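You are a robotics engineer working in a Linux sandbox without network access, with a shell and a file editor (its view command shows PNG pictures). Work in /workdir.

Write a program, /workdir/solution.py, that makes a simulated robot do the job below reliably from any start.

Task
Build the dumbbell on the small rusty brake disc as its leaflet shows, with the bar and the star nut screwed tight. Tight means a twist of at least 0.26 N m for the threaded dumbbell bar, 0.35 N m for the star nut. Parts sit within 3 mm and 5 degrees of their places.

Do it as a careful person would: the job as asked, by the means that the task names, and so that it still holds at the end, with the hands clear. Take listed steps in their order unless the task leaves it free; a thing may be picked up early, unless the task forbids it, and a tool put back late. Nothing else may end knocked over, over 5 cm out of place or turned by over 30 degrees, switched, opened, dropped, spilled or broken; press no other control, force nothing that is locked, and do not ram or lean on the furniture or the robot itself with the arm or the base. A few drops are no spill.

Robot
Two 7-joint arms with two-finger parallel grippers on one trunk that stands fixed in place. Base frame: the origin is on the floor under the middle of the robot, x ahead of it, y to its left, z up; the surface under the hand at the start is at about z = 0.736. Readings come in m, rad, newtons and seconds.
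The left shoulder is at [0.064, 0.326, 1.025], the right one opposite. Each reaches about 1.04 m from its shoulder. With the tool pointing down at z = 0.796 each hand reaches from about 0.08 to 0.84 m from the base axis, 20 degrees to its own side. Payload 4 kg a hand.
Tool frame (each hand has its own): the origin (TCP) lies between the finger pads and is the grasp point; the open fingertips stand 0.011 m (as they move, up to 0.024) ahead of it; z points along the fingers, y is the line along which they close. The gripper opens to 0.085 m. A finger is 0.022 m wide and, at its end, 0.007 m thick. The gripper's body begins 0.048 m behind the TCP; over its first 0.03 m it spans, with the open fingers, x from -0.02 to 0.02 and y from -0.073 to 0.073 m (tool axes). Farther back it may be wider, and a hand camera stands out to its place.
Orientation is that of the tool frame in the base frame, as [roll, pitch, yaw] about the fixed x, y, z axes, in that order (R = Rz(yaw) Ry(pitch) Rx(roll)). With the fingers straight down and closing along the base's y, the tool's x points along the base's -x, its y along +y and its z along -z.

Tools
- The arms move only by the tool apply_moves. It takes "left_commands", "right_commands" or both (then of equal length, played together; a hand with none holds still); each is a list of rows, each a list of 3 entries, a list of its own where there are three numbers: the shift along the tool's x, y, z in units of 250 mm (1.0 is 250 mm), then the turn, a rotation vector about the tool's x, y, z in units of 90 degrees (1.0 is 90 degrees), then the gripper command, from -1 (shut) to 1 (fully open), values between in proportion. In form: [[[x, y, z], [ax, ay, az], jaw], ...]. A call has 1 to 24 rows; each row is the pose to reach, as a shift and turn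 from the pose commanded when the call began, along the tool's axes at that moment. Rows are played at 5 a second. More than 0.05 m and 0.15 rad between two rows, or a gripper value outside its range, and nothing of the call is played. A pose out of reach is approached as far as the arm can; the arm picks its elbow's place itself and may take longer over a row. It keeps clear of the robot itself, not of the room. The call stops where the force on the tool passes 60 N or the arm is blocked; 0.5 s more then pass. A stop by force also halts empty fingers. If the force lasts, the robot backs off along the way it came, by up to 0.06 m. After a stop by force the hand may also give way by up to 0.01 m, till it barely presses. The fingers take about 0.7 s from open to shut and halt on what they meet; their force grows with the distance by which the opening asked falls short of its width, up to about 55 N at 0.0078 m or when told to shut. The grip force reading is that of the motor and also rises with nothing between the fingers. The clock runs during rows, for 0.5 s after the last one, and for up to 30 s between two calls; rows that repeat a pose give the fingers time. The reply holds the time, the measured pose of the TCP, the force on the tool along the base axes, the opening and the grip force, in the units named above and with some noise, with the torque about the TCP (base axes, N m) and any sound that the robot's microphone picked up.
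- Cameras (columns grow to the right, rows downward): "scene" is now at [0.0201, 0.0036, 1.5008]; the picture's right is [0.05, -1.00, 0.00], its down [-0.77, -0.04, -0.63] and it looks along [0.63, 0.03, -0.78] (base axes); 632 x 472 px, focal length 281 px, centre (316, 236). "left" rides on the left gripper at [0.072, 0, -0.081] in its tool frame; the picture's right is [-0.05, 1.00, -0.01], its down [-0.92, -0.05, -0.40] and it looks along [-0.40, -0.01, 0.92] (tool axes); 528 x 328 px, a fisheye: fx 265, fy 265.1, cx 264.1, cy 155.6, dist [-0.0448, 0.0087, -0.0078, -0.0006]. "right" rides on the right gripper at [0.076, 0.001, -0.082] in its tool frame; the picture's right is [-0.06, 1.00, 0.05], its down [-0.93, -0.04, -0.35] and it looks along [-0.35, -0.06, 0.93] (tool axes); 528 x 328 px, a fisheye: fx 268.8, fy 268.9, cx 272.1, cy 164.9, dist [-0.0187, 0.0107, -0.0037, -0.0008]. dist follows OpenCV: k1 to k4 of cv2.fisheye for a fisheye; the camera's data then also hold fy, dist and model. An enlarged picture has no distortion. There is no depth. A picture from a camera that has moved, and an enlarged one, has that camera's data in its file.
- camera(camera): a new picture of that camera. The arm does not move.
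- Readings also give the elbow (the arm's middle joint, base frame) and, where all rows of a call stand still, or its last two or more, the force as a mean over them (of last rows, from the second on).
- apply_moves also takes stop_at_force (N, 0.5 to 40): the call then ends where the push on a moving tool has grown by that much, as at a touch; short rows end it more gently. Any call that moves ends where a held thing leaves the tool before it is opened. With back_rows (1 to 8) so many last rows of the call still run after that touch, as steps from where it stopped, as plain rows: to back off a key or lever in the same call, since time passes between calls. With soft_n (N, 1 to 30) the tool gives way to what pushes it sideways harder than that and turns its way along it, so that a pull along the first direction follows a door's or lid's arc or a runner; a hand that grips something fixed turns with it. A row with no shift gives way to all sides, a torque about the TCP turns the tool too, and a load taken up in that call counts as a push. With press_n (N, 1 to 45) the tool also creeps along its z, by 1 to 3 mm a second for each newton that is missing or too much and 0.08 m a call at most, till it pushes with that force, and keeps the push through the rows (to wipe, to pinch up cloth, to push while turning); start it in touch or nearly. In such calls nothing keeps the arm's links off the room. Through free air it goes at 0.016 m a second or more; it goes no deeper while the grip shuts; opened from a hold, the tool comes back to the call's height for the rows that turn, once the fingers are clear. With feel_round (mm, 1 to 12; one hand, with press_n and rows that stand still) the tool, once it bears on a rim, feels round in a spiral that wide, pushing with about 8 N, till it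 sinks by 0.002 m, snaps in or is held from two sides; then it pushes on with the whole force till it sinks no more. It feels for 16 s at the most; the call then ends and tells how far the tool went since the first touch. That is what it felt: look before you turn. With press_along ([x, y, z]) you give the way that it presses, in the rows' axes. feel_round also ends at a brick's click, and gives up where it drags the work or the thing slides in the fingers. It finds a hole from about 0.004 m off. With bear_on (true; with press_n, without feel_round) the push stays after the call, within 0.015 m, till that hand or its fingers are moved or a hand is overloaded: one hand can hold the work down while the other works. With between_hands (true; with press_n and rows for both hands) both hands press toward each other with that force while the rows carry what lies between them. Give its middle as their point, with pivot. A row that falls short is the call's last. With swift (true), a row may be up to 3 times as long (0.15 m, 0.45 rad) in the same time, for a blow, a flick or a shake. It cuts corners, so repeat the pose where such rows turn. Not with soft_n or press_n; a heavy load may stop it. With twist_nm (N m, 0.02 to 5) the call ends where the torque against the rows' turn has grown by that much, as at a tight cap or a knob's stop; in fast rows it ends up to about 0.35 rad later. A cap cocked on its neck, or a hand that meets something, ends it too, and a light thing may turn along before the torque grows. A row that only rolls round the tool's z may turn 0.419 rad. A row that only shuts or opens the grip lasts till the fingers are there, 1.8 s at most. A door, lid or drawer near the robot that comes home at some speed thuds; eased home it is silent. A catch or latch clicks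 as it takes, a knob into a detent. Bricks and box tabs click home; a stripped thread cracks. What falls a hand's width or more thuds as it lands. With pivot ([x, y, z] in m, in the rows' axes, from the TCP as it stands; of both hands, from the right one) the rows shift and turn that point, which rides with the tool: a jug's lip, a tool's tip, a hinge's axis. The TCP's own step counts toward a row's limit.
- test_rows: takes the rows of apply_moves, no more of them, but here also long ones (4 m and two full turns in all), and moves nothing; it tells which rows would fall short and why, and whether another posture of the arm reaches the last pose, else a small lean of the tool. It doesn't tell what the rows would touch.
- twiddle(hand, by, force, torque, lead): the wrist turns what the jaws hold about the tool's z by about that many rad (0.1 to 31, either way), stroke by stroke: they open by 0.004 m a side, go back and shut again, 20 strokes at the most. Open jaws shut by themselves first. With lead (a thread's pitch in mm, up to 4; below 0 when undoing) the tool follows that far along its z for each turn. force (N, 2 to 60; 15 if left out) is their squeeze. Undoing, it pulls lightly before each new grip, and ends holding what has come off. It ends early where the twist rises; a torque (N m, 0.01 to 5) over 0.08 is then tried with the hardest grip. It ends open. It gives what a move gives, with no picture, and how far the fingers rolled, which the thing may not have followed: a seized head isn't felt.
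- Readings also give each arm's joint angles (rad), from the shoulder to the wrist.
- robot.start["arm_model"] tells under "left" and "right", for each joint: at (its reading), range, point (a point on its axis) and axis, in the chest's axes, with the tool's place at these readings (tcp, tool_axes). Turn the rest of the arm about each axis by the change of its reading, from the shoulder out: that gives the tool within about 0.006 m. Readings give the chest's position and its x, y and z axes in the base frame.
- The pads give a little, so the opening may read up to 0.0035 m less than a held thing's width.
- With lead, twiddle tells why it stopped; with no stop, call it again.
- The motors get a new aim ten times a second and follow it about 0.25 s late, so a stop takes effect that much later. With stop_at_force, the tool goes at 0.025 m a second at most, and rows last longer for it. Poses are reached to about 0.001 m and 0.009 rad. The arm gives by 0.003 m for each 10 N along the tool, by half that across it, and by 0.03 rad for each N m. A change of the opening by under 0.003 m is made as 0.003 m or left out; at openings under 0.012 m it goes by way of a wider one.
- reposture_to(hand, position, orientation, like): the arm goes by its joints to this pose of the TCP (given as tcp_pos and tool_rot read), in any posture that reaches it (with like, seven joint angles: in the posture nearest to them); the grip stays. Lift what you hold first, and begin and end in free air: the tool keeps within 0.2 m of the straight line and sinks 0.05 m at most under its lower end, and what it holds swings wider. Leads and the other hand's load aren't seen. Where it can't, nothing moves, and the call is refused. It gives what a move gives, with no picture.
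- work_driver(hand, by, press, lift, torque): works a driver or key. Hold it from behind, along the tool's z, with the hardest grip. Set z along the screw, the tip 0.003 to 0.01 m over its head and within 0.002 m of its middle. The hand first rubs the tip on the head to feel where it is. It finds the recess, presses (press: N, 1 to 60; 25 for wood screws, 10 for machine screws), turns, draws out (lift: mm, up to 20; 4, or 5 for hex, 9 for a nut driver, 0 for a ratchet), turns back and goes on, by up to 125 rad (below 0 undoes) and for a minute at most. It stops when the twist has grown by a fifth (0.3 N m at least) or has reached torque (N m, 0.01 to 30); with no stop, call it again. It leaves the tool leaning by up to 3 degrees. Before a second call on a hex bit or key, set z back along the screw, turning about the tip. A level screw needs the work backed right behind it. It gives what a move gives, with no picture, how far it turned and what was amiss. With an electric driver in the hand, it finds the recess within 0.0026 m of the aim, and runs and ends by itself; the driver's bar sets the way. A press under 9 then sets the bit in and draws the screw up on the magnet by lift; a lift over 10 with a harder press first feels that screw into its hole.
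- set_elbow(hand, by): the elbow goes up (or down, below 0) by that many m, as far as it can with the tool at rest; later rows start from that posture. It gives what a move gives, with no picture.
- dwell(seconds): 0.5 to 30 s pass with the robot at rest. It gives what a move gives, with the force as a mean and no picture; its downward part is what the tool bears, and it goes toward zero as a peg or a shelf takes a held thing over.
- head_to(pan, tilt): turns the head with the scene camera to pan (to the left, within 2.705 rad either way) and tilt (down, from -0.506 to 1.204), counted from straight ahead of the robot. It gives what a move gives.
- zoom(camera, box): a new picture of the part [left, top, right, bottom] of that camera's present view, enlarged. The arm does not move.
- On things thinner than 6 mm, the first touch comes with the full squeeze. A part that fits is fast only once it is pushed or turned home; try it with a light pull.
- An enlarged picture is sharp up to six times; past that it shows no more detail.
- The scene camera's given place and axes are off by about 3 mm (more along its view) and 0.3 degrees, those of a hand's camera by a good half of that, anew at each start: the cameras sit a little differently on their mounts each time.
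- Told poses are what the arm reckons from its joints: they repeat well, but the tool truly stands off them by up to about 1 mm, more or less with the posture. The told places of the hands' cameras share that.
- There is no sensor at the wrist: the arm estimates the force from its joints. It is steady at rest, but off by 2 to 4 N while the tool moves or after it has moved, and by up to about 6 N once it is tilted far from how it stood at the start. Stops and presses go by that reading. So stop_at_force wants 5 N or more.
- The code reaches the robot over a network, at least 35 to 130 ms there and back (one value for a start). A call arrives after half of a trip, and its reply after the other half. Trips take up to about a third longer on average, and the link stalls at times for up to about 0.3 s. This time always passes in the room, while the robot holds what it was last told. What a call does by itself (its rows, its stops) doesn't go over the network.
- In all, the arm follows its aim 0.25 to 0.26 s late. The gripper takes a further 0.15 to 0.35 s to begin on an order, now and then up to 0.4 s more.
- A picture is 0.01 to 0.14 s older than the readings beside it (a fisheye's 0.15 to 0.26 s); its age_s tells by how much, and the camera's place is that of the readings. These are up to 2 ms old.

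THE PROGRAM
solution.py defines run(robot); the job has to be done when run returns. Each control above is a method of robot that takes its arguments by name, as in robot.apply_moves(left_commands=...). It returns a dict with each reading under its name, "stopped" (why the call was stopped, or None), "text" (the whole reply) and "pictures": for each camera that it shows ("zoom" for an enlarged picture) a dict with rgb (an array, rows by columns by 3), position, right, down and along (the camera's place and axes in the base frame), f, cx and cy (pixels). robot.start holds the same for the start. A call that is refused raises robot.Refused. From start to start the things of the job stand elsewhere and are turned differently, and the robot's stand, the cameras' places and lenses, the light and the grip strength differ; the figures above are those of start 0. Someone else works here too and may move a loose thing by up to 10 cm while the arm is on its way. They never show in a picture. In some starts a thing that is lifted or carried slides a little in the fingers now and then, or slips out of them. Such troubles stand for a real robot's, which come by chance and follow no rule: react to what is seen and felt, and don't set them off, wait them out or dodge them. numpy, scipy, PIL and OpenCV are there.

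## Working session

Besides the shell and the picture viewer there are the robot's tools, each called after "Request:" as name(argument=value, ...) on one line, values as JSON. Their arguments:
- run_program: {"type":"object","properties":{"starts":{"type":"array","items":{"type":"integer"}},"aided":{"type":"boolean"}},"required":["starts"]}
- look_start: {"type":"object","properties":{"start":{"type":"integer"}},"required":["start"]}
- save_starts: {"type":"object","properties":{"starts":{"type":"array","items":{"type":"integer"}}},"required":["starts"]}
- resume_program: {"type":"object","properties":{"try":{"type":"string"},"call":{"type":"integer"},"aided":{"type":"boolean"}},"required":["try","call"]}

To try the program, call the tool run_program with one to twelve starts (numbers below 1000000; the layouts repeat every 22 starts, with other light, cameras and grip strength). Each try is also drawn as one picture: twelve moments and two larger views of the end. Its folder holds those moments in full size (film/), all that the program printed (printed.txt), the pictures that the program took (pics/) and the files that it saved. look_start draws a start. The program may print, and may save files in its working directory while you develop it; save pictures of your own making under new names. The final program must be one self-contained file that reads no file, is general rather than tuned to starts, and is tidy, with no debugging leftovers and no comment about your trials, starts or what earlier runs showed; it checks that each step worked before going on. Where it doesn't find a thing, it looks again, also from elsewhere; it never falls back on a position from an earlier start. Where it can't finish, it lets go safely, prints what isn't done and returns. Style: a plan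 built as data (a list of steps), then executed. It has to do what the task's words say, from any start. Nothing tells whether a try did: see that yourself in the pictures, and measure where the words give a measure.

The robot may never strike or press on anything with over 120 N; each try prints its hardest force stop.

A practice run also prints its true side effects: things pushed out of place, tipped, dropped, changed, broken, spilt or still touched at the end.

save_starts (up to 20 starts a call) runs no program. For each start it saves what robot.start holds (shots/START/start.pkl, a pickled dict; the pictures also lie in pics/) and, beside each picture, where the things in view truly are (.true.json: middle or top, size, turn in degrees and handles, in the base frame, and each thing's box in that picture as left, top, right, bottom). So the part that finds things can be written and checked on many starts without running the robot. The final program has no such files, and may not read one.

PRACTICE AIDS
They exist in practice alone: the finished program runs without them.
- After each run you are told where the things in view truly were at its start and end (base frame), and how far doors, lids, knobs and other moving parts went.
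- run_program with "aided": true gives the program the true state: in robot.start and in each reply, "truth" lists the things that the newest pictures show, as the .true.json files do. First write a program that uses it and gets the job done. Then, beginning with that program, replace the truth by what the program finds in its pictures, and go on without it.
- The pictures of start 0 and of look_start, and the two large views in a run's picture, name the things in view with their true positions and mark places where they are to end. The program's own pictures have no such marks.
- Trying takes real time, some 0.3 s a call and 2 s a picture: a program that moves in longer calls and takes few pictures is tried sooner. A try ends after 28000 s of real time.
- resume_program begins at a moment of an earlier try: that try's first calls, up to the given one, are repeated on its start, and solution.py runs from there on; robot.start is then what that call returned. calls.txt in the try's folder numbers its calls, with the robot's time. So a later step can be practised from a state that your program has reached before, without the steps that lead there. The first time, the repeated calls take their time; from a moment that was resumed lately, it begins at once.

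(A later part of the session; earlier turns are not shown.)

```bash
cd /workdir && wc -l src/*.py && cat src/d_robot.py
```

```text
  237 src/a_data.py
  427 src/b_vision.py
  396 src/c_plan.py
  152 src/d_robot.py
  561 src/e_build.py
 1773 total
# ------------------------------------------------------------------- robot

class Hand:
    """One arm with its gripper and camera."""

    def __init__(self, robot, name, readings):
        self.robot, self.name, self.readings = robot, name, readings
        self.arm = Arm(robot.start, name)
        self.jaw = 1.0
        self.lens = robot.start["pictures"][name]
        self.mount = (View(self.lens).eye - self.place) @ self.axes, View(self.lens).axes @ self.axes
        self.camera_error = np.zeros(3)

    def reading(self, what):
        return np.array(self.readings[f"{self.name}_{what}"], float)

    @property
    def place(self):
        return self.reading("tcp_pos")

    @property
    def axes(self):
        return Rotation.from_euler("xyz", self.reading("tool_rot")).as_matrix()

    @property
    def pose(self):
        return self.place, self.axes

    @property
    def opening(self):
        return float(self.reading("gripper_width"))

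    def play(self, rows, **options):
        """Plays rows of (shift, turn, jaw) in metres and radians; tells why they stopped."""
        commands = [[(np.array(s) / 0.25).tolist(), (np.array(t) / (np.pi / 2)).tolist(), float(j)]
                    for s, t, j in rows]
        reply = self.robot.apply_moves(**{f"{self.name}_commands": commands}, **options)
        self.readings.update(reply)
        return reply["stopped"]

    def rows_to(self, poses):
        place, axes = self.pose
        return [((p - place) @ axes, rotation_vector(axes.T @ r), self.jaw) for p, r in poses]

    def travel(self, way, step=0.04):
        """Goes through free air by way of these poses."""
        poses = []
        for a, b in zip([self.pose] + way, way):
            if np.linalg.norm(a[0] - b[0]) + np.linalg.norm(a[1] - b[1]) > 1e-6:
                poses += between(a, b, step, 0.125)
        while poses:
            count = len(poses) if len(poses) < 5 else min(len(poses) - 2, 8)
            leg, poses = poses[:count], poses[count:]
            leg = between(self.pose, leg[0], 0.048, 0.145) + leg[1:]
            stopped = self.play(self.rows_to(leg if poses else leg + leg[-1:] * 2))
            if stopped or self.away_from(leg[-1]) > 0.02:
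                raise Trouble(f"the {self.name} hand did not get there ({stopped or 'it fell short'})")

    def away_from(self, pose):
        return np.linalg.norm(np.r_[self.place - pose[0], 0.1 * rotation_vector(self.axes.T @ pose[1])])

    def settle(self, pose):
        for allowed in (0.001, 0.0016):
            if self.away_from(pose) > allowed:
                self.travel([pose])

    def feel(self, pose):
        """Moves slowly to the pose; true if the tool met something on the way.
        The force reading is rough, so a touch counts only if it comes twice at one place."""
        touch = None
        for _ in range(12):
            poses = between(self.pose, pose, 0.04, 0.1)
            stopped = self.play(self.rows_to(poses[:3]), stop_at_force=10 if touch is None else 12)
            short = self.away_from(poses[:3][-1])
            if "force" not in stopped if stopped else short > 0.012:
                raise Trouble(stopped or f"something holds the {self.name} arm back")
            if touch is not None and np.linalg.norm(self.place - touch) < 0.0012:
                break
            if stopped or short > 0.004:
                touch = self.place
            elif len(poses) <= 3:
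                return False
        return True

    def withdraw(self, way):
        """Rises straight up to the way's height and follows it."""
        self.travel([raised_to(self.pose, way[0][0][2])] + way)

    def grip(self, opening):
        jaw = float(np.clip(opening / 0.0425 - 1, -1, 1))
        if jaw != self.jaw:
            self.jaw = jaw
            self.play([(np.zeros(3), np.zeros(3), jaw)] * 2)

    def roll(self, angle, step, sink=0.0, **options):
        """Turns the tool about its own axis, clockwise from above; tells how far it went and if it stopped."""
        count = int(abs(angle) / step) + 1
        rows = [(sink * UP * i / count, angle * UP * i / count, self.jaw) for i in range(1, count + 1)]
        axes, joint = self.axes, self.reading("joint angles")[6]
        stopped = self.play(rows, **options)
        roughly = (self.reading("joint angles")[6] - joint) * (self.arm.axes[6] @ self.arm.tool[:, 2])
        return roughly + wrap(heading_of((axes.T @ self.axes)[:, 0]) - roughly), stopped

    def swing(self, angle, axis):
        """A small clockwise step of the tool round an upright axis."""
        place, axes = self.pose
        shift = rotation(-angle * UP) @ (place - axis) + axis - place
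        self.play([(shift @ axes, -angle * UP @ axes, self.jaw)] * 3)

    def twist(self):
        return self.reading("moment")[2]

    def park(self):
        """Goes up and out of the way, wherever the hand is."""
        place = self.arm.rests["upright"][0][0]
        if np.linalg.norm((self.place - place) * (0.2, 1, 1)) > 0.035:
            self.withdraw([(place, self.axes)])

    def rest(self, posture):
        """Takes up a known posture at the resting place."""
        (place, axes), joints = self.arm.rests[posture]
        self.park()
        if np.abs(self.reading("joint angles") - joints).max() > 0.2:
            self.readings.update(self.robot.reposture_to(
                hand=self.name, position=place.tolist(), like=joints.tolist(),
                orientation=Rotation.from_matrix(axes).as_euler("xyz").tolist()))

    def calibrate(self):
        """Finds where the camera truly sits; the fingers must be fully open."""
        picture = self.robot.camera(camera=self.name)["pictures"][self.name]
        error, match = camera_error(picture, *self.pose)
        if match > 0.4:
            self.camera_error = error

    def look(self, point, radius):
        """An enlarged view of what lies within radius of a point."""
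        place, axes = self.pose
        right, down, along = self.mount[1] @ axes.T
        whole = View(dict(self.lens, position=place + axes @ self.mount[0], right=right, down=down, along=along))
        half = np.clip(self.lens["f"] * np.arctan2(radius, np.linalg.norm(point - whole.eye)), 44, 150)
        picture = enlarge(self.robot, self.name, whole, whole.pixels(point), (half, half))
        return View(picture, axes @ self.camera_error, (place, axes, self.opening))


def enlarge(robot, camera, view, centre, half):
    half = np.minimum(half, view.size / 2)
    centre = np.clip(centre, half, view.size - half)
    box = np.r_[centre - half, centre + half].round().astype(int).tolist()
    picture = robot.zoom(camera=camera, box=box)["pictures"]["zoom"]
    return dict(picture, cx=picture["cx"] - 0.5, cy=picture["cy"] - 0.5)
```

```bash
cd /workdir && cat src/e_build.py
```

```text
class Builder:
    """Carries out the steps of the plan and checks each of them."""

    def __init__(self, robot):
        self.robot = robot
        readings = dict(robot.start)
        self.hands = {name: Hand(robot, name, readings) for name in SIDE}
        self.head = View(robot.start["pictures"]["scene"])
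        self.head_error = np.zeros(3)
        self.base = None       # the rusty disc
        self.stack = []        # kind and height of each part on it
        self.loose = []
        self.clutter = 0.0     # heights of the other things on the bench
        self.first_clutter = 0.0
        self.last_seen = {}    # for each kind, the last view that showed all its parts, and these
        self.barred = []       # things that were mistaken for parts
        self.failed = []       # jobs whose grasp did not work
        self.upset = {}        # for each kind of which one part may lie anyhow, the others

    def on_axis(self, kind, height):
        bar = 0 if kind in ("hub", "bar", "bar tip") else BAR_TOP - height
        return Part(kind, self.base.at(height), self.base.unit, bar=bar)

    def built(self):
        return [self.base] + [self.on_axis(kind, z) for kind, z in self.stack]

    def waiting(self):
        return [step["part"] for step in PLAN if step["do"] == "fit"][len(self.stack):]

    def lying(self, kind):
        return [part for part in self.loose if part.kind == kind]

    def missing(self, kind):
        return len(self.lying(kind)) < self.waiting().count(kind)

    def landmark(self):
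        """The part of the dumbbell that the head sees best."""
        tops = [part for part in self.built() if part.kind == "grey disc"]
        return tops[0] if tops else replace(self.base, kind="rim")

    def planner(self):
        arms = {name: hand.arm for name, hand in self.hands.items()}
        return Planner(arms, self.built(), [p for p in self.loose if not p.fallen], self.clutter, self.failed)

    # Looking

    def overview(self):
        """The bench as the head sees it, from two enlarged halves."""
        corners = self.head.pixels(lattice([0.27, 0.97], [-0.56, 0.56], [BENCH_GUESS]).reshape(-1, 3))
        top = self.head.pixels(np.array([0.82, 0.1, BENCH_GUESS + 0.3]))
        low, high = np.minimum(corners.min(0), top), corners.max(0)
        half = (high - low) / (3.9, 2)
        halves = [enlarge(self.robot, "scene", self.head, centre, half) for centre in (low + half, high - half)]
        return View(stitch(halves), self.head_error)

    def head_look(self, point, radius):
        half = radius / self.head.pixel_size(point)
        picture = enlarge(self.robot, "scene", self.head, self.head.pixels(point), (1.33 * half, half))
        return View(picture, self.head_error)

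    def from_head(self, part):
        return fit(self.head_look(part.at(30), 0.12), part, 0.012)

    def views_from_above(self):
        """Views of the bench from each hand's camera, high over it."""
        for x in (0.58, 0.42):
            for hand in self.hands.values():
                hand.rest("upright")
                rest = hand.pose
                hand.grip(0.085)
                hand.settle((np.array([x, 0.18 * SIDE[hand.name], rest[0][2] - 0.03]), tool(0, 0.35)))
                picture = self.robot.camera(camera=hand.name)["pictures"][hand.name]
                view = View(picture, hand.axes @ hand.camera_error, (*hand.pose, hand.opening))
                hand.travel([rest])
                yield view

    def views_of(self, point, radius):
        """Two enlarged views of what lies within radius of a point, from a hand's camera high over it."""
        hand = self.hands["left" if point[1] > 0 else "right"]
        hand.rest("upright")
        hand.grip(0.085)
        rest, views = hand.pose, []
        for aside in (0.11, -0.11):
            x, y = np.clip(point[0] - 0.1, 0.36, 0.56), np.clip(abs(point[1]), 0.06, 0.4) + aside
            hand.settle((np.array([x, y * SIDE[hand.name], rest[0][2] - 0.03]), tool(0, 0.35)))
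            views.append(hand.look(point, radius))
        hand.travel([rest])
        return views

    def spot(self, bench, likely):
        """Updates where the loose parts lie; those that this view cannot show keep their places."""
        view, waiting, found = bench.view, self.waiting(), []
        for kind in (k for k in SHAPES if k in waiting):
            known, barred = self.built() + found, [p for p in self.barred if p.kind == kind]
            hidden = view.covered(known, 20).astype("f4")
            seen = [with_lobes([view], p) for p in bench.find(kind, waiting.count(kind), known, likely.get(kind), barred)
                    if p.match > 0.2]
            kept = [p for p in self.lying(kind) if not p.near(seen, 0.02)
                    and (view.hand or View.sample([hidden], view.pixels(p.foot[None]))[0][0])]
            found += sorted(seen + kept, key=lambda p: -p.match)[:waiting.count(kind)]
        blocks = [Part("block", p.at(-BAR_FOOT_IN_BLOCK), p.unit) for p in found if p.kind == "bar" and not p.fallen]
        self.loose = found + (blocks or self.lying("block"))

    def survey(self):
        """Sees where everything lies now; gives the bench and, for each kind, where it is likely to be."""
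        for hand in self.hands.values():
            hand.park()
        view = self.overview()
        mark = self.landmark()
        seen = fit(view, mark, 0.015)
        if seen.match < 0.35:
            around = lattice(*[np.arange(-0.1, 0.11, 0.05)] * 2, [0]).reshape(-1, 3)
            seen = max((fit(view, replace(mark, foot=mark.foot + a), 0.03) for a in around), key=lambda p: p.match)
            if seen.match < 0.25:
                raise Trouble("the dumbbell is not to be seen")
        self.base = replace(self.base, foot=self.base.foot + seen.foot - mark.foot)
        bench = Bench(view, self.base.foot[2], self.base.unit, self.base)
        likely = {kind: maximum_filter(bench.layer(bench.changes(then) | view.covered(parts + self.built(), 5), 8), 9) > 0.9
                  for kind, (then, parts) in self.last_seen.items()}
        self.spot(bench, likely)
        self.clutter = bench.clutter(self.built(), self.loose, self.first_clutter)
        self.last_seen.update({kind: (bench, self.lying(kind)) for kind in self.waiting()
                               if not (self.missing(kind) or kind in self.upset)})
        return bench, likely

    def search(self, kind):
        """The loose parts of a kind. Looks closer at one that has fallen or was not
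        to be had, and from elsewhere for one that is missing."""
        bench, likely = self.survey()
        doubted = [p for p in self.lying(kind) if p.near([job.part for job in self.failed], 0.03)
                   or not p.near(self.upset.get(kind, [p]), 0.01)]
        others = [p for p in self.loose if p not in doubted]
        mask = bench.view.covered(doubted, 40)
        if (doubted or self.missing(kind)) and kind in self.last_seen:
            mask |= bench.changes(self.last_seen[kind][0])
        mask &= ~bench.view.covered([p for p in self.built() + others if p.shape.radius < 50], 3)
        poses = [p for cells in bench.patches(mask, kind) for p in self.examine(kind, cells)
                 if p.match > 0.23 and not p.near(self.built() + others, 0.02)]
        if poses:
            part = max(poses, key=lambda p: p.match - 0.06 * sum(p.near([job.part], 0.008) for job in self.failed))
            self.loose = others + [part]
            if not part.fallen:
                self.upset.pop(kind, None)
        else:
            self.barred += [p for p in doubted if p.match < 0.35]
            self.loose = [p for p in self.loose if p not in self.barred]
        for view in [] if self.lying(kind) else self.views_from_above():
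            self.spot(Bench(view, self.base.foot[2], self.base.unit, self.base), likely)
            if self.lying(kind):
                break
        if not self.lying(kind):
            raise Trouble(f"the {kind} is not to be seen")
        self.clutter = bench.clutter(self.built(), self.loose, self.first_clutter)
        return self.lying(kind)

    def examine(self, kind, cells):
        """The likeliest poses of a part, lying any way, that the head sees in front of these cells."""
        rays = (self.head.eye - cells) / (self.head.eye - cells)[:, 2:]
        top = self.landmark()
        shelf = top.foot[2] - self.base.foot[2]
        on_top = np.linalg.norm((cells + rays * (shelf + 0.03)).mean(0) - top.at(30)) < 85 * top.unit
        middles = np.vstack([cells + rays * height for height in on_top * shelf + np.arange(0.004, 0.065, 0.006)])
        guess = Part(kind, middles.mean(0), top.unit, fallen=True)
        radius = 0.5 * np.ptp(middles, axis=0).max() + (guess.shape.radius + 0.15 * guess.shape.height) * top.unit
        for part in fit_any_way(self.views_of(guess.foot, radius), guess, middles, self.base.foot[2]):
            if part.turn[2, 2] > 0.993 and part.foot[2] < self.base.foot[2] + 0.006:
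                foot = np.append(part.middle[:2], self.base.foot[2])
                part = replace(part, foot=foot, turn=leaning(part.turn[:, 2]).T @ part.turn, fallen=False)
            yield part

    def sight(self, hand, part, reach, depth=0.0):
        """Measures a part closely with a hand's camera."""
        radius, height = part.shape.circles[0]
        radius = max(radius, min(part.shape.radius, 45)) + 10 * (part.kind == "grip")
        for _ in range(2):
            view = hand.look(part.at(height), radius * part.unit + reach)
            seen = fit(view, part, reach, depth)
            if seen.match > 0.24:
                return with_lobes([view], seen)
        raise Trouble(f"the {part.kind} is not where it was expected")

    def sight_axis(self, hand):
        """Where this hand has to go to be over the dumbbell's axis, at the bench's height."""
        kind, height = self.stack[-1] if self.stack else ("hub", 0)
        if kind not in ("hub", "grey disc", "washer", "star nut"):
            kind, height = "bar tip", self.stack[0][1]
        return self.sight(hand, self.on_axis(kind, height), 0.008).at(-height)

    # Finding the rusty disc

    def find(self, step):
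        """Looks at the rusty disc and touches it, to gauge the kit, the bench and the cameras."""
        for hand in self.hands.values():
            hand.rest("upright")
            hand.grip(0.085)
            hand.calibrate()
        disc = find_rusty_disc(self.overview())
        disc = disc or next(filter(None, map(find_rusty_disc, self.views_from_above())), None)
        if disc is None:
            raise Trouble("the rusty disc is not to be seen")
        hand = self.hands["left"]
        rest = hand.pose
        hand.travel([(disc.foot + [-0.09, 0.02, 0.37], tool(0, 0.25))])
        view = hand.look(disc.foot, 0.12)
        hand.travel([rest])
        from_head = View(self.head_look(disc.foot, 0.13).picture)
        disc = fit(view, disc, 0.024, 0.024)
        if min(disc.match, fit(from_head, disc, 0.024).match) < 0.35:
            raise Trouble("the rusty disc is not where it was")
        self.gauge(disc, view.eye, from_head, BENCH_GUESS + 30 * disc.unit)
        self.survey()
        name, way = self.planner().steadying()
        mark = self.from_head(self.base)
        with self.steadied(name, way) as rim_height:
            pass
        self.check_unmoved(mark)
        self.gauge(disc, view.eye, from_head, rim_height)
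        self.survey()
        self.first_clutter = self.clutter

    def gauge(self, disc, eye, from_head, rim_height):
        """The disc as a hand saw it from eye gets its true distance and size by the height of its rim."""
        gain = (eye[2] - rim_height) / (eye[2] - disc.at(30)[2])
        self.base = replace(disc, foot=eye + gain * (disc.foot - eye), unit=gain * disc.unit)
        self.head_error = self.base.foot - fit(from_head, self.base, 0.024).foot
        self.loose, self.last_seen = [], {}

    @contextmanager
    def steadied(self, name, way):
        """Keeps a hand's shut fingers pressing on the rusty disc's rim; gives the rim's height."""
        hand = self.hands[name]
        hand.rest("slanted")
        hand.grip(0)
        try:
            hand.travel(way[1:])
            hand.play(hand.rows_to([hand.pose] * 12), press_n=25, bear_on=True,
                      press_along=(-UP @ hand.axes).tolist())
            height = (hand.place + hand.axes @ SHUT_CORNER)[2]
            if hand.reading("ft_force")[2] < 12 or abs(height - self.base.at(30)[2]) > 0.017:
                raise Trouble("the steadying hand missed the rusty disc's rim")
            yield height
        finally:
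            hand.travel([raised(hand.pose, 0.02)])
            hand.withdraw(way[-2::-1])

    def check_unmoved(self, mark):
        view = self.head_look(mark.at(30), 0.12)
        if fit(view, mark, 0.003).match < max(0.2, 0.7 * fit(view, mark, 0.02).match):
            raise Trouble("the rusty disc has been moved")

    # Putting a part on

    def fit(self, step):
        kind, height = step["part"], step["rests_at"]
        try:
            self.bring(kind, height)
        except Trouble:
            # A part that leaves the fingers on the bar may have slid home by itself.
            bench = self.survey()[0]
            if not (self.missing(kind) and bench.shows(self.on_axis(kind, height))):
                raise
        self.stack.append((kind, height))

    def prepare(self, kind, height):
        """The job for a part of this kind. One that cannot be had as it lies
        is first set up on a free spot, or at least pushed clear."""
        for _ in range(4):
            parts, planner = sorted(self.search(kind), key=lambda p: not p.fallen), self.planner()
            job = None if parts[0].fallen and kind != "bar" else planner.job(parts, height)
            if job:
                return job
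            job = None if kind == "bar" else planner.setting_up(parts[0])
            self.upset[kind] = parts[1:]
            if job:
                self.set_up(job)
            else:
                self.nudge(*planner.nudging(parts[0]))
        raise Trouble(f"the {kind} does not come to lie so that a hand can take it")

    def nudge(self, name, posture, way):
        hand, (rest, *approach, start, end, above) = self.hands[name], way
        hand.rest(posture)
        hand.grip(0)
        try:
            hand.travel(approach)
            hand.feel(start)
            if hand.away_from(start) < 0.006:
                hand.feel(end)
        finally:
            hand.withdraw([raised_to(hand.pose, above[0][2]), rest])

    def set_up(self, job):
        hand = self.hands[job.hand]
        hand.rest(job.posture)
        hand.grip(job.opening)
        way_out = job.fetch[::-1] + job.leave[-1:]
        try:
            hand.travel(job.fetch)
            with self.carrying(hand, job):
                hand.feel(raised(job.carry[-1], -0.03))
            way_out = job.leave
        finally:
            hand.withdraw(onward(way_out, hand.place))

    def bring(self, kind, height):
        job = self.prepare(kind, height)
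        hand = self.hands[job.hand]
        hand.rest(job.posture)
        hand.grip(0.085 if kind == "bar" else job.opening)
        mark = self.from_head(self.landmark())
        way_out = job.leave[-1:]
        try:
            hand.travel(job.enter)
            way_out = job.enter[:1] + way_out
            axis = self.sight_axis(hand)
            hand.grip(job.opening)
            hand.travel(job.fetch)
            way_out = job.fetch[::-1] + way_out
            with self.carrying(hand, job) as (part, grasp):
                self.check_unmoved(mark)
                self.lower(hand, part, grasp, axis, height)
            way_out = job.leave
            seated = replace(self.on_axis(kind, height), foot=axis + height * part.unit * UP)
            part = self.sight(hand, seated, 0.004, 0.0 if kind == "bar" else 0.012)
            if abs(part.foot[2] - seated.foot[2]) > 0.006:
                raise Trouble(f"the {kind} does not sit at its height")
        finally:
            hand.withdraw(onward(way_out, hand.place))

    @staticmethod
    def holds(hand, part):
        return abs(hand.opening - 2 * part.shape.held_by[0] * part.unit + 0.001) < 0.004

    def pick_up(self, hand, job):
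        """Looks at the part from just above and grips it; gives the part and the tool's pose."""
        part, grasp, kind, heading = job.part, job.grasp, job.part.kind, job.heading
        self.loose = [p for p in self.loose if not p.near([part], 1e-6)]
        self.failed.append(job)
        if not part.fallen:
            top = replace(part, kind="bar tip" if kind == "bar" else kind)
            part = replace(self.sight(hand, top, 0.014), kind=kind)
            if kind == "star nut":
                heading += wrap(heading_of(part.turn[:, 1]) - heading, LOBE)
            grasp = grasp_pose(part, heading, job.tilt)
        hand.settle(raised_to(grasp, hand.place[2]))
        if hand.feel(grasp) and hand.place[2] > grasp[0][2] + 0.0015:
            if not part.fallen or hand.place[2] > grasp[0][2] + 0.007:
                raise Trouble(f"the fingers met something beside the {kind}")
            grasp = raised(hand.pose, 0.001)
        hand.settle(grasp)
        hand.grip(0)
        if not self.holds(hand, part):
            hand.grip(job.opening)
            raise Trouble(f"the fingers did not close on the {kind}")
        self.failed.pop()
        across = hand.axes[:, 1]
        return replace(part, foot=part.foot - across * (across @ (part.foot - hand.place))), hand.pose

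    @contextmanager
    def carrying(self, hand, job):
        """Picks the job's part up, holds it over its target and lets go in the end.
        After trouble, a part that is still held is first set down where it came from."""
        part, grasp = self.pick_up(hand, job)
        try:
            hand.travel(job.carry, step=0.03)
            yield part, grasp
        except Trouble:
            hand.play(hand.rows_to([hand.pose] * 3))
            if hand.opening > part.shape.held_by[0] * part.unit:
                hand.withdraw(onward(job.carry[::-1], hand.place))
                hand.settle(raised(grasp, 0.03))
                hand.feel(raised(grasp, -0.001))
            self.upset[part.kind] = self.lying(part.kind)
            raise
        finally:
            hand.grip(job.opening)

    @staticmethod
    def carried(part, then, now):
        """A held part after the tool went from one pose to another."""
        turn = now[1] @ then[1].T
        return replace(part, foot=now[0] + turn @ (part.foot - then[0]), turn=turn @ part.turn)

    def in_hand(self, hand, part):
        """Measures how the held part lies in the fingers now."""
        if not self.holds(hand, part):
            raise Trouble(f"the {part.kind} has slipped in the fingers")
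        bar = part.kind == "bar"
        view = hand.look(part.at(part.shape.circles[0][1]), 0.08 if bar else 0.045)
        level = fit(view, part, 0.009, 0.0 if bar else 0.012)
        leaning = fit(view, level, 0.004, 0.0 if bar else 0.006, lean=hand.axes[:, 1])
        best = leaning if leaning.match > level.match + 0.04 else level
        return best if best.match > 0.18 else part

    def lower(self, hand, part, grasp, axis, height):
        """Lines the held part up with the axis and lowers it until it rests at its height."""
        mouth = (HUB_TOP if part.kind == "bar" else BAR_TOP) * part.unit
        seat = height * part.unit

        def probe(aside):
            """How high the part's foot gets stopped when it is lowered this far off the axis."""
            upright = rotation(np.cross(part.turn[:, 2], UP))
            lowest = axis + aside + upright @ (grasp[0] - part.foot), upright @ grasp[1]
            hand.settle(raised(lowest, mouth + 0.02))
            hand.feel(raised(lowest, seat - 0.005))
            return self.carried(part, grasp, hand.pose).foot[2] - axis[2]

        for number, aside in enumerate(np.vstack([np.zeros((2, 3)), ring(0.002, 0, 4), ring(0.004, 0, 6)])):
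            part, grasp = self.in_hand(hand, self.carried(part, grasp, hand.pose)), hand.pose
            reached = probe(aside)
            if reached < seat + 0.003:
                return
            hand.travel([raised(hand.pose, mouth + 0.02 - reached)], step=0.015)
            if part.kind == "bar" and number == 0:
                # The fingers hide how far the bar has slid down; a touch on the hub's face tells.
                reached = probe(np.cross(UP, hand.axes[:, 1]) * 13 * part.unit)
                part = replace(part, foot=part.foot + (mouth - reached) * UP)
                hand.travel([raised(hand.pose, 0.02)])
        raise Trouble(f"the {part.kind} does not go on")

    # Screwing

    def screw(self, step):
        """One hand steadies the rusty disc while the other screws the top part down."""
        kind, height, torque = step["part"], step["rests_at"], step["torque"]
        self.survey()
        name, way = self.planner().steadying()
        hand = next(h for h in self.hands.values() if h.name != name)
        hand.rest("upright")
        with self.steadied(name, way):
            twist = self.screw_from_above(hand, height, torque)
        self.stack[-1] = kind, height
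        if kind == "bar" and twist < torque + SURE:
            twist = self.wrench(height, torque)
        if twist < torque + SURE:
            raise Trouble(f"the {kind} does not get tight")

    def screw_from_above(self, hand, seat, torque):
        """Screws the top part down to its seat; gives the twist that it has held."""
        kind, height = self.stack[-1]
        top = self.on_axis("bar tip" if kind == "bar" else kind, height)
        rest, axes = hand.pose, tool(heading_of(self.base.foot - hand.arm.points[1]), 0)
        lookout = top.at(top.shape.height) + 0.05 * UP - 0.06 * axes[:, 0], axes
        opening = 2 * SHAPES[kind].held_by[0] * top.unit + 0.016
        hand.grip(opening)
        try:
            hand.travel([lookout])
            top = self.sight(hand, top, 0.008, 0.014)
            left = max((top.foot[2] - self.base.foot[2]) / top.unit - seat, 0)
            twist = self.wind(hand, replace(top, kind=kind), left / THREAD_PITCH * 2 * np.pi, torque)
            hand.withdraw([(top.at(top.shape.height) + 0.025 * UP, hand.axes), lookout])
            home = replace(self.on_axis(top.kind, seat), foot=top.at(-left))
            if self.sight(hand, home, 0.009, 0.014).foot[2] > home.foot[2] + 0.003:
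                raise Trouble(f"the {kind} has not gone all the way down")
            return twist
        finally:
            hand.grip(opening)
            hand.withdraw([raised(lookout, -0.02), rest])

    def wind(self, hand, part, expected, torque):
        """Turns the part clockwise, stroke by stroke, until it stops; gives the twist that it held."""
        nut = part.kind == "star nut"
        opening, width, idles = hand.opening, 2 * part.shape.held_by[0] * part.unit, [hand.twist()]
        grasp = part.at(4 if nut else 212) + fingertip(width) * UP, tool(heading_of(hand.axes[:, 0]), 0)
        hand.settle((part.at(part.shape.height) + 0.025 * UP, grasp[1]))
        if hand.feel(grasp):
            raise Trouble(f"the fingers met something beside the {part.kind}")
        hand.settle(grasp)
        back = 2.0 + nut * wrap(heading_of(part.turn[:, 1]) - heading_of(hand.axes[:, 0]) - 2.0, LOBE)
        turned, rolled, twists = 0.0, 0.0, []
        for _ in range(int(expected / STROKE) + 6):
            rolled += hand.roll(-back, 0.4)[0]
            idles.append(hand.twist())
            hand.grip(0)
            idles.append(hand.twist())
            if not self.holds(hand, part):
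                raise Trouble(f"the fingers did not close on the {part.kind}")
            angle, twist = self.stroke(hand, expected - 3.5 - turned, np.mean(idles), torque)
            hand.grip(opening)
            idles.append(hand.twist())
            turned, rolled = turned + angle, rolled + angle
            back = max(round((rolled + 2.0) / LOBE), 1) * LOBE
            twists += [twist] * (twist is not None)
            if len(twists) > nut or max(twists, default=0.0) > torque + SURE:
                break
        hand.roll(-rolled, 0.4)
        return max(twists, default=0.0)

    def stroke(self, hand, free, idle, torque):
        """Turns the held part by one stroke, fast for the angle that it is sure to run free.
        Gives the angle and, if the part has come to its stop, the twist that it held."""
        lead = THREAD_PITCH * self.base.unit / (2 * np.pi)
        turned, twist = 0.0, None
        for _ in range(8):
            ahead, left = free - turned, STROKE - turned
            angle, step, limit = (min(left, ahead), 0.28, 0.5) if ahead > 0.3 else (min(left, 2.1), 0.11, 0.22)
            went, stopped = hand.roll(angle, step, sink=angle * lead, twist_nm=limit)
            turned += went
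            if stopped or hand.twist() - idle > 0.17:
                went, twist = self.tighten(hand, hand.place, idle, torque, min(0.8, STROKE + 0.5 - turned))
                turned += went
            if turned > STROKE - 0.05 or twist is not None:
                break
        return turned, twist

    def wrench(self, height, torque):
        """Tightens the bar by its flange, where weak fingers have more leverage than on its shaft."""
        self.survey()
        flange, planner = self.on_axis("flange", height), self.planner()
        name, way = planner.wrenching(flange)
        hand, opening = self.hands[name], 2 * flange.shape.radius * flange.unit + 0.014
        hand.rest("slanted")
        hand.grip(opening)
        with self.steadied(*planner.steadying(busy=name)):
            try:
                hand.travel(way[1:2])
                axis = self.sight_axis(hand)
                way[1:] = [(place + axis - self.base.foot, axes) for place, axes in way[1:]]
                hand.travel(way[1:-1], step=0.025)
                hand.feel(way[-1])
                idles = []
                for _ in range(4):
                    hand.swing(0.0, axis)
                    idles.append(hand.twist())
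                hand.grip(0)
                if not self.holds(hand, flange):
                    raise Trouble("the fingers did not close on the bar's flange")
                return self.tighten(hand, axis, np.mean(idles), torque, SWING)[1] or 0.0
            finally:
                hand.grip(opening)
                hand.withdraw(way[1::-1])

    @staticmethod
    def tighten(hand, axis, idle, torque, most):
        """Turns on in small steps, feeling the twist at rest. Gives the angle and the
        twist that was held, which is None if the part still runs freely."""
        step, twists, means = 0.05, [], []
        while len(twists) * step < most and max(means[:-3], default=0.0) < torque + SURE:
            hand.swing(step, axis)
            twists.append(hand.twist() - idle)
            means.append(sum(twists[-3:]) / 3)
            if len(twists) > 1 and min(twists[-2:]) > torque + 2 * SURE:
                return len(twists) * step, min(twists[-2:])
            if len(twists) > 2 and max(means[-5:]) < 0.11:
                return len(twists) * step, None
        return len(twists) * step, max(means)


def run(robot):
    builder = Builder(robot)
    for number, step in enumerate(PLAN):
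        for _ in range(ATTEMPTS[step["do"]]):
            try:
                getattr(builder, step["do"])(step)
                break
            except (Trouble, robot.Refused) as trouble:
                print(f"{step['do']} {step['part']}: {trouble}")
        else:
            print("Not done:", ", ".join(f"{s['do']} {s['part']}" for s in PLAN[number:]))
            return
    print("The dumbbell is built, with the bar and the star nut tight.")
```

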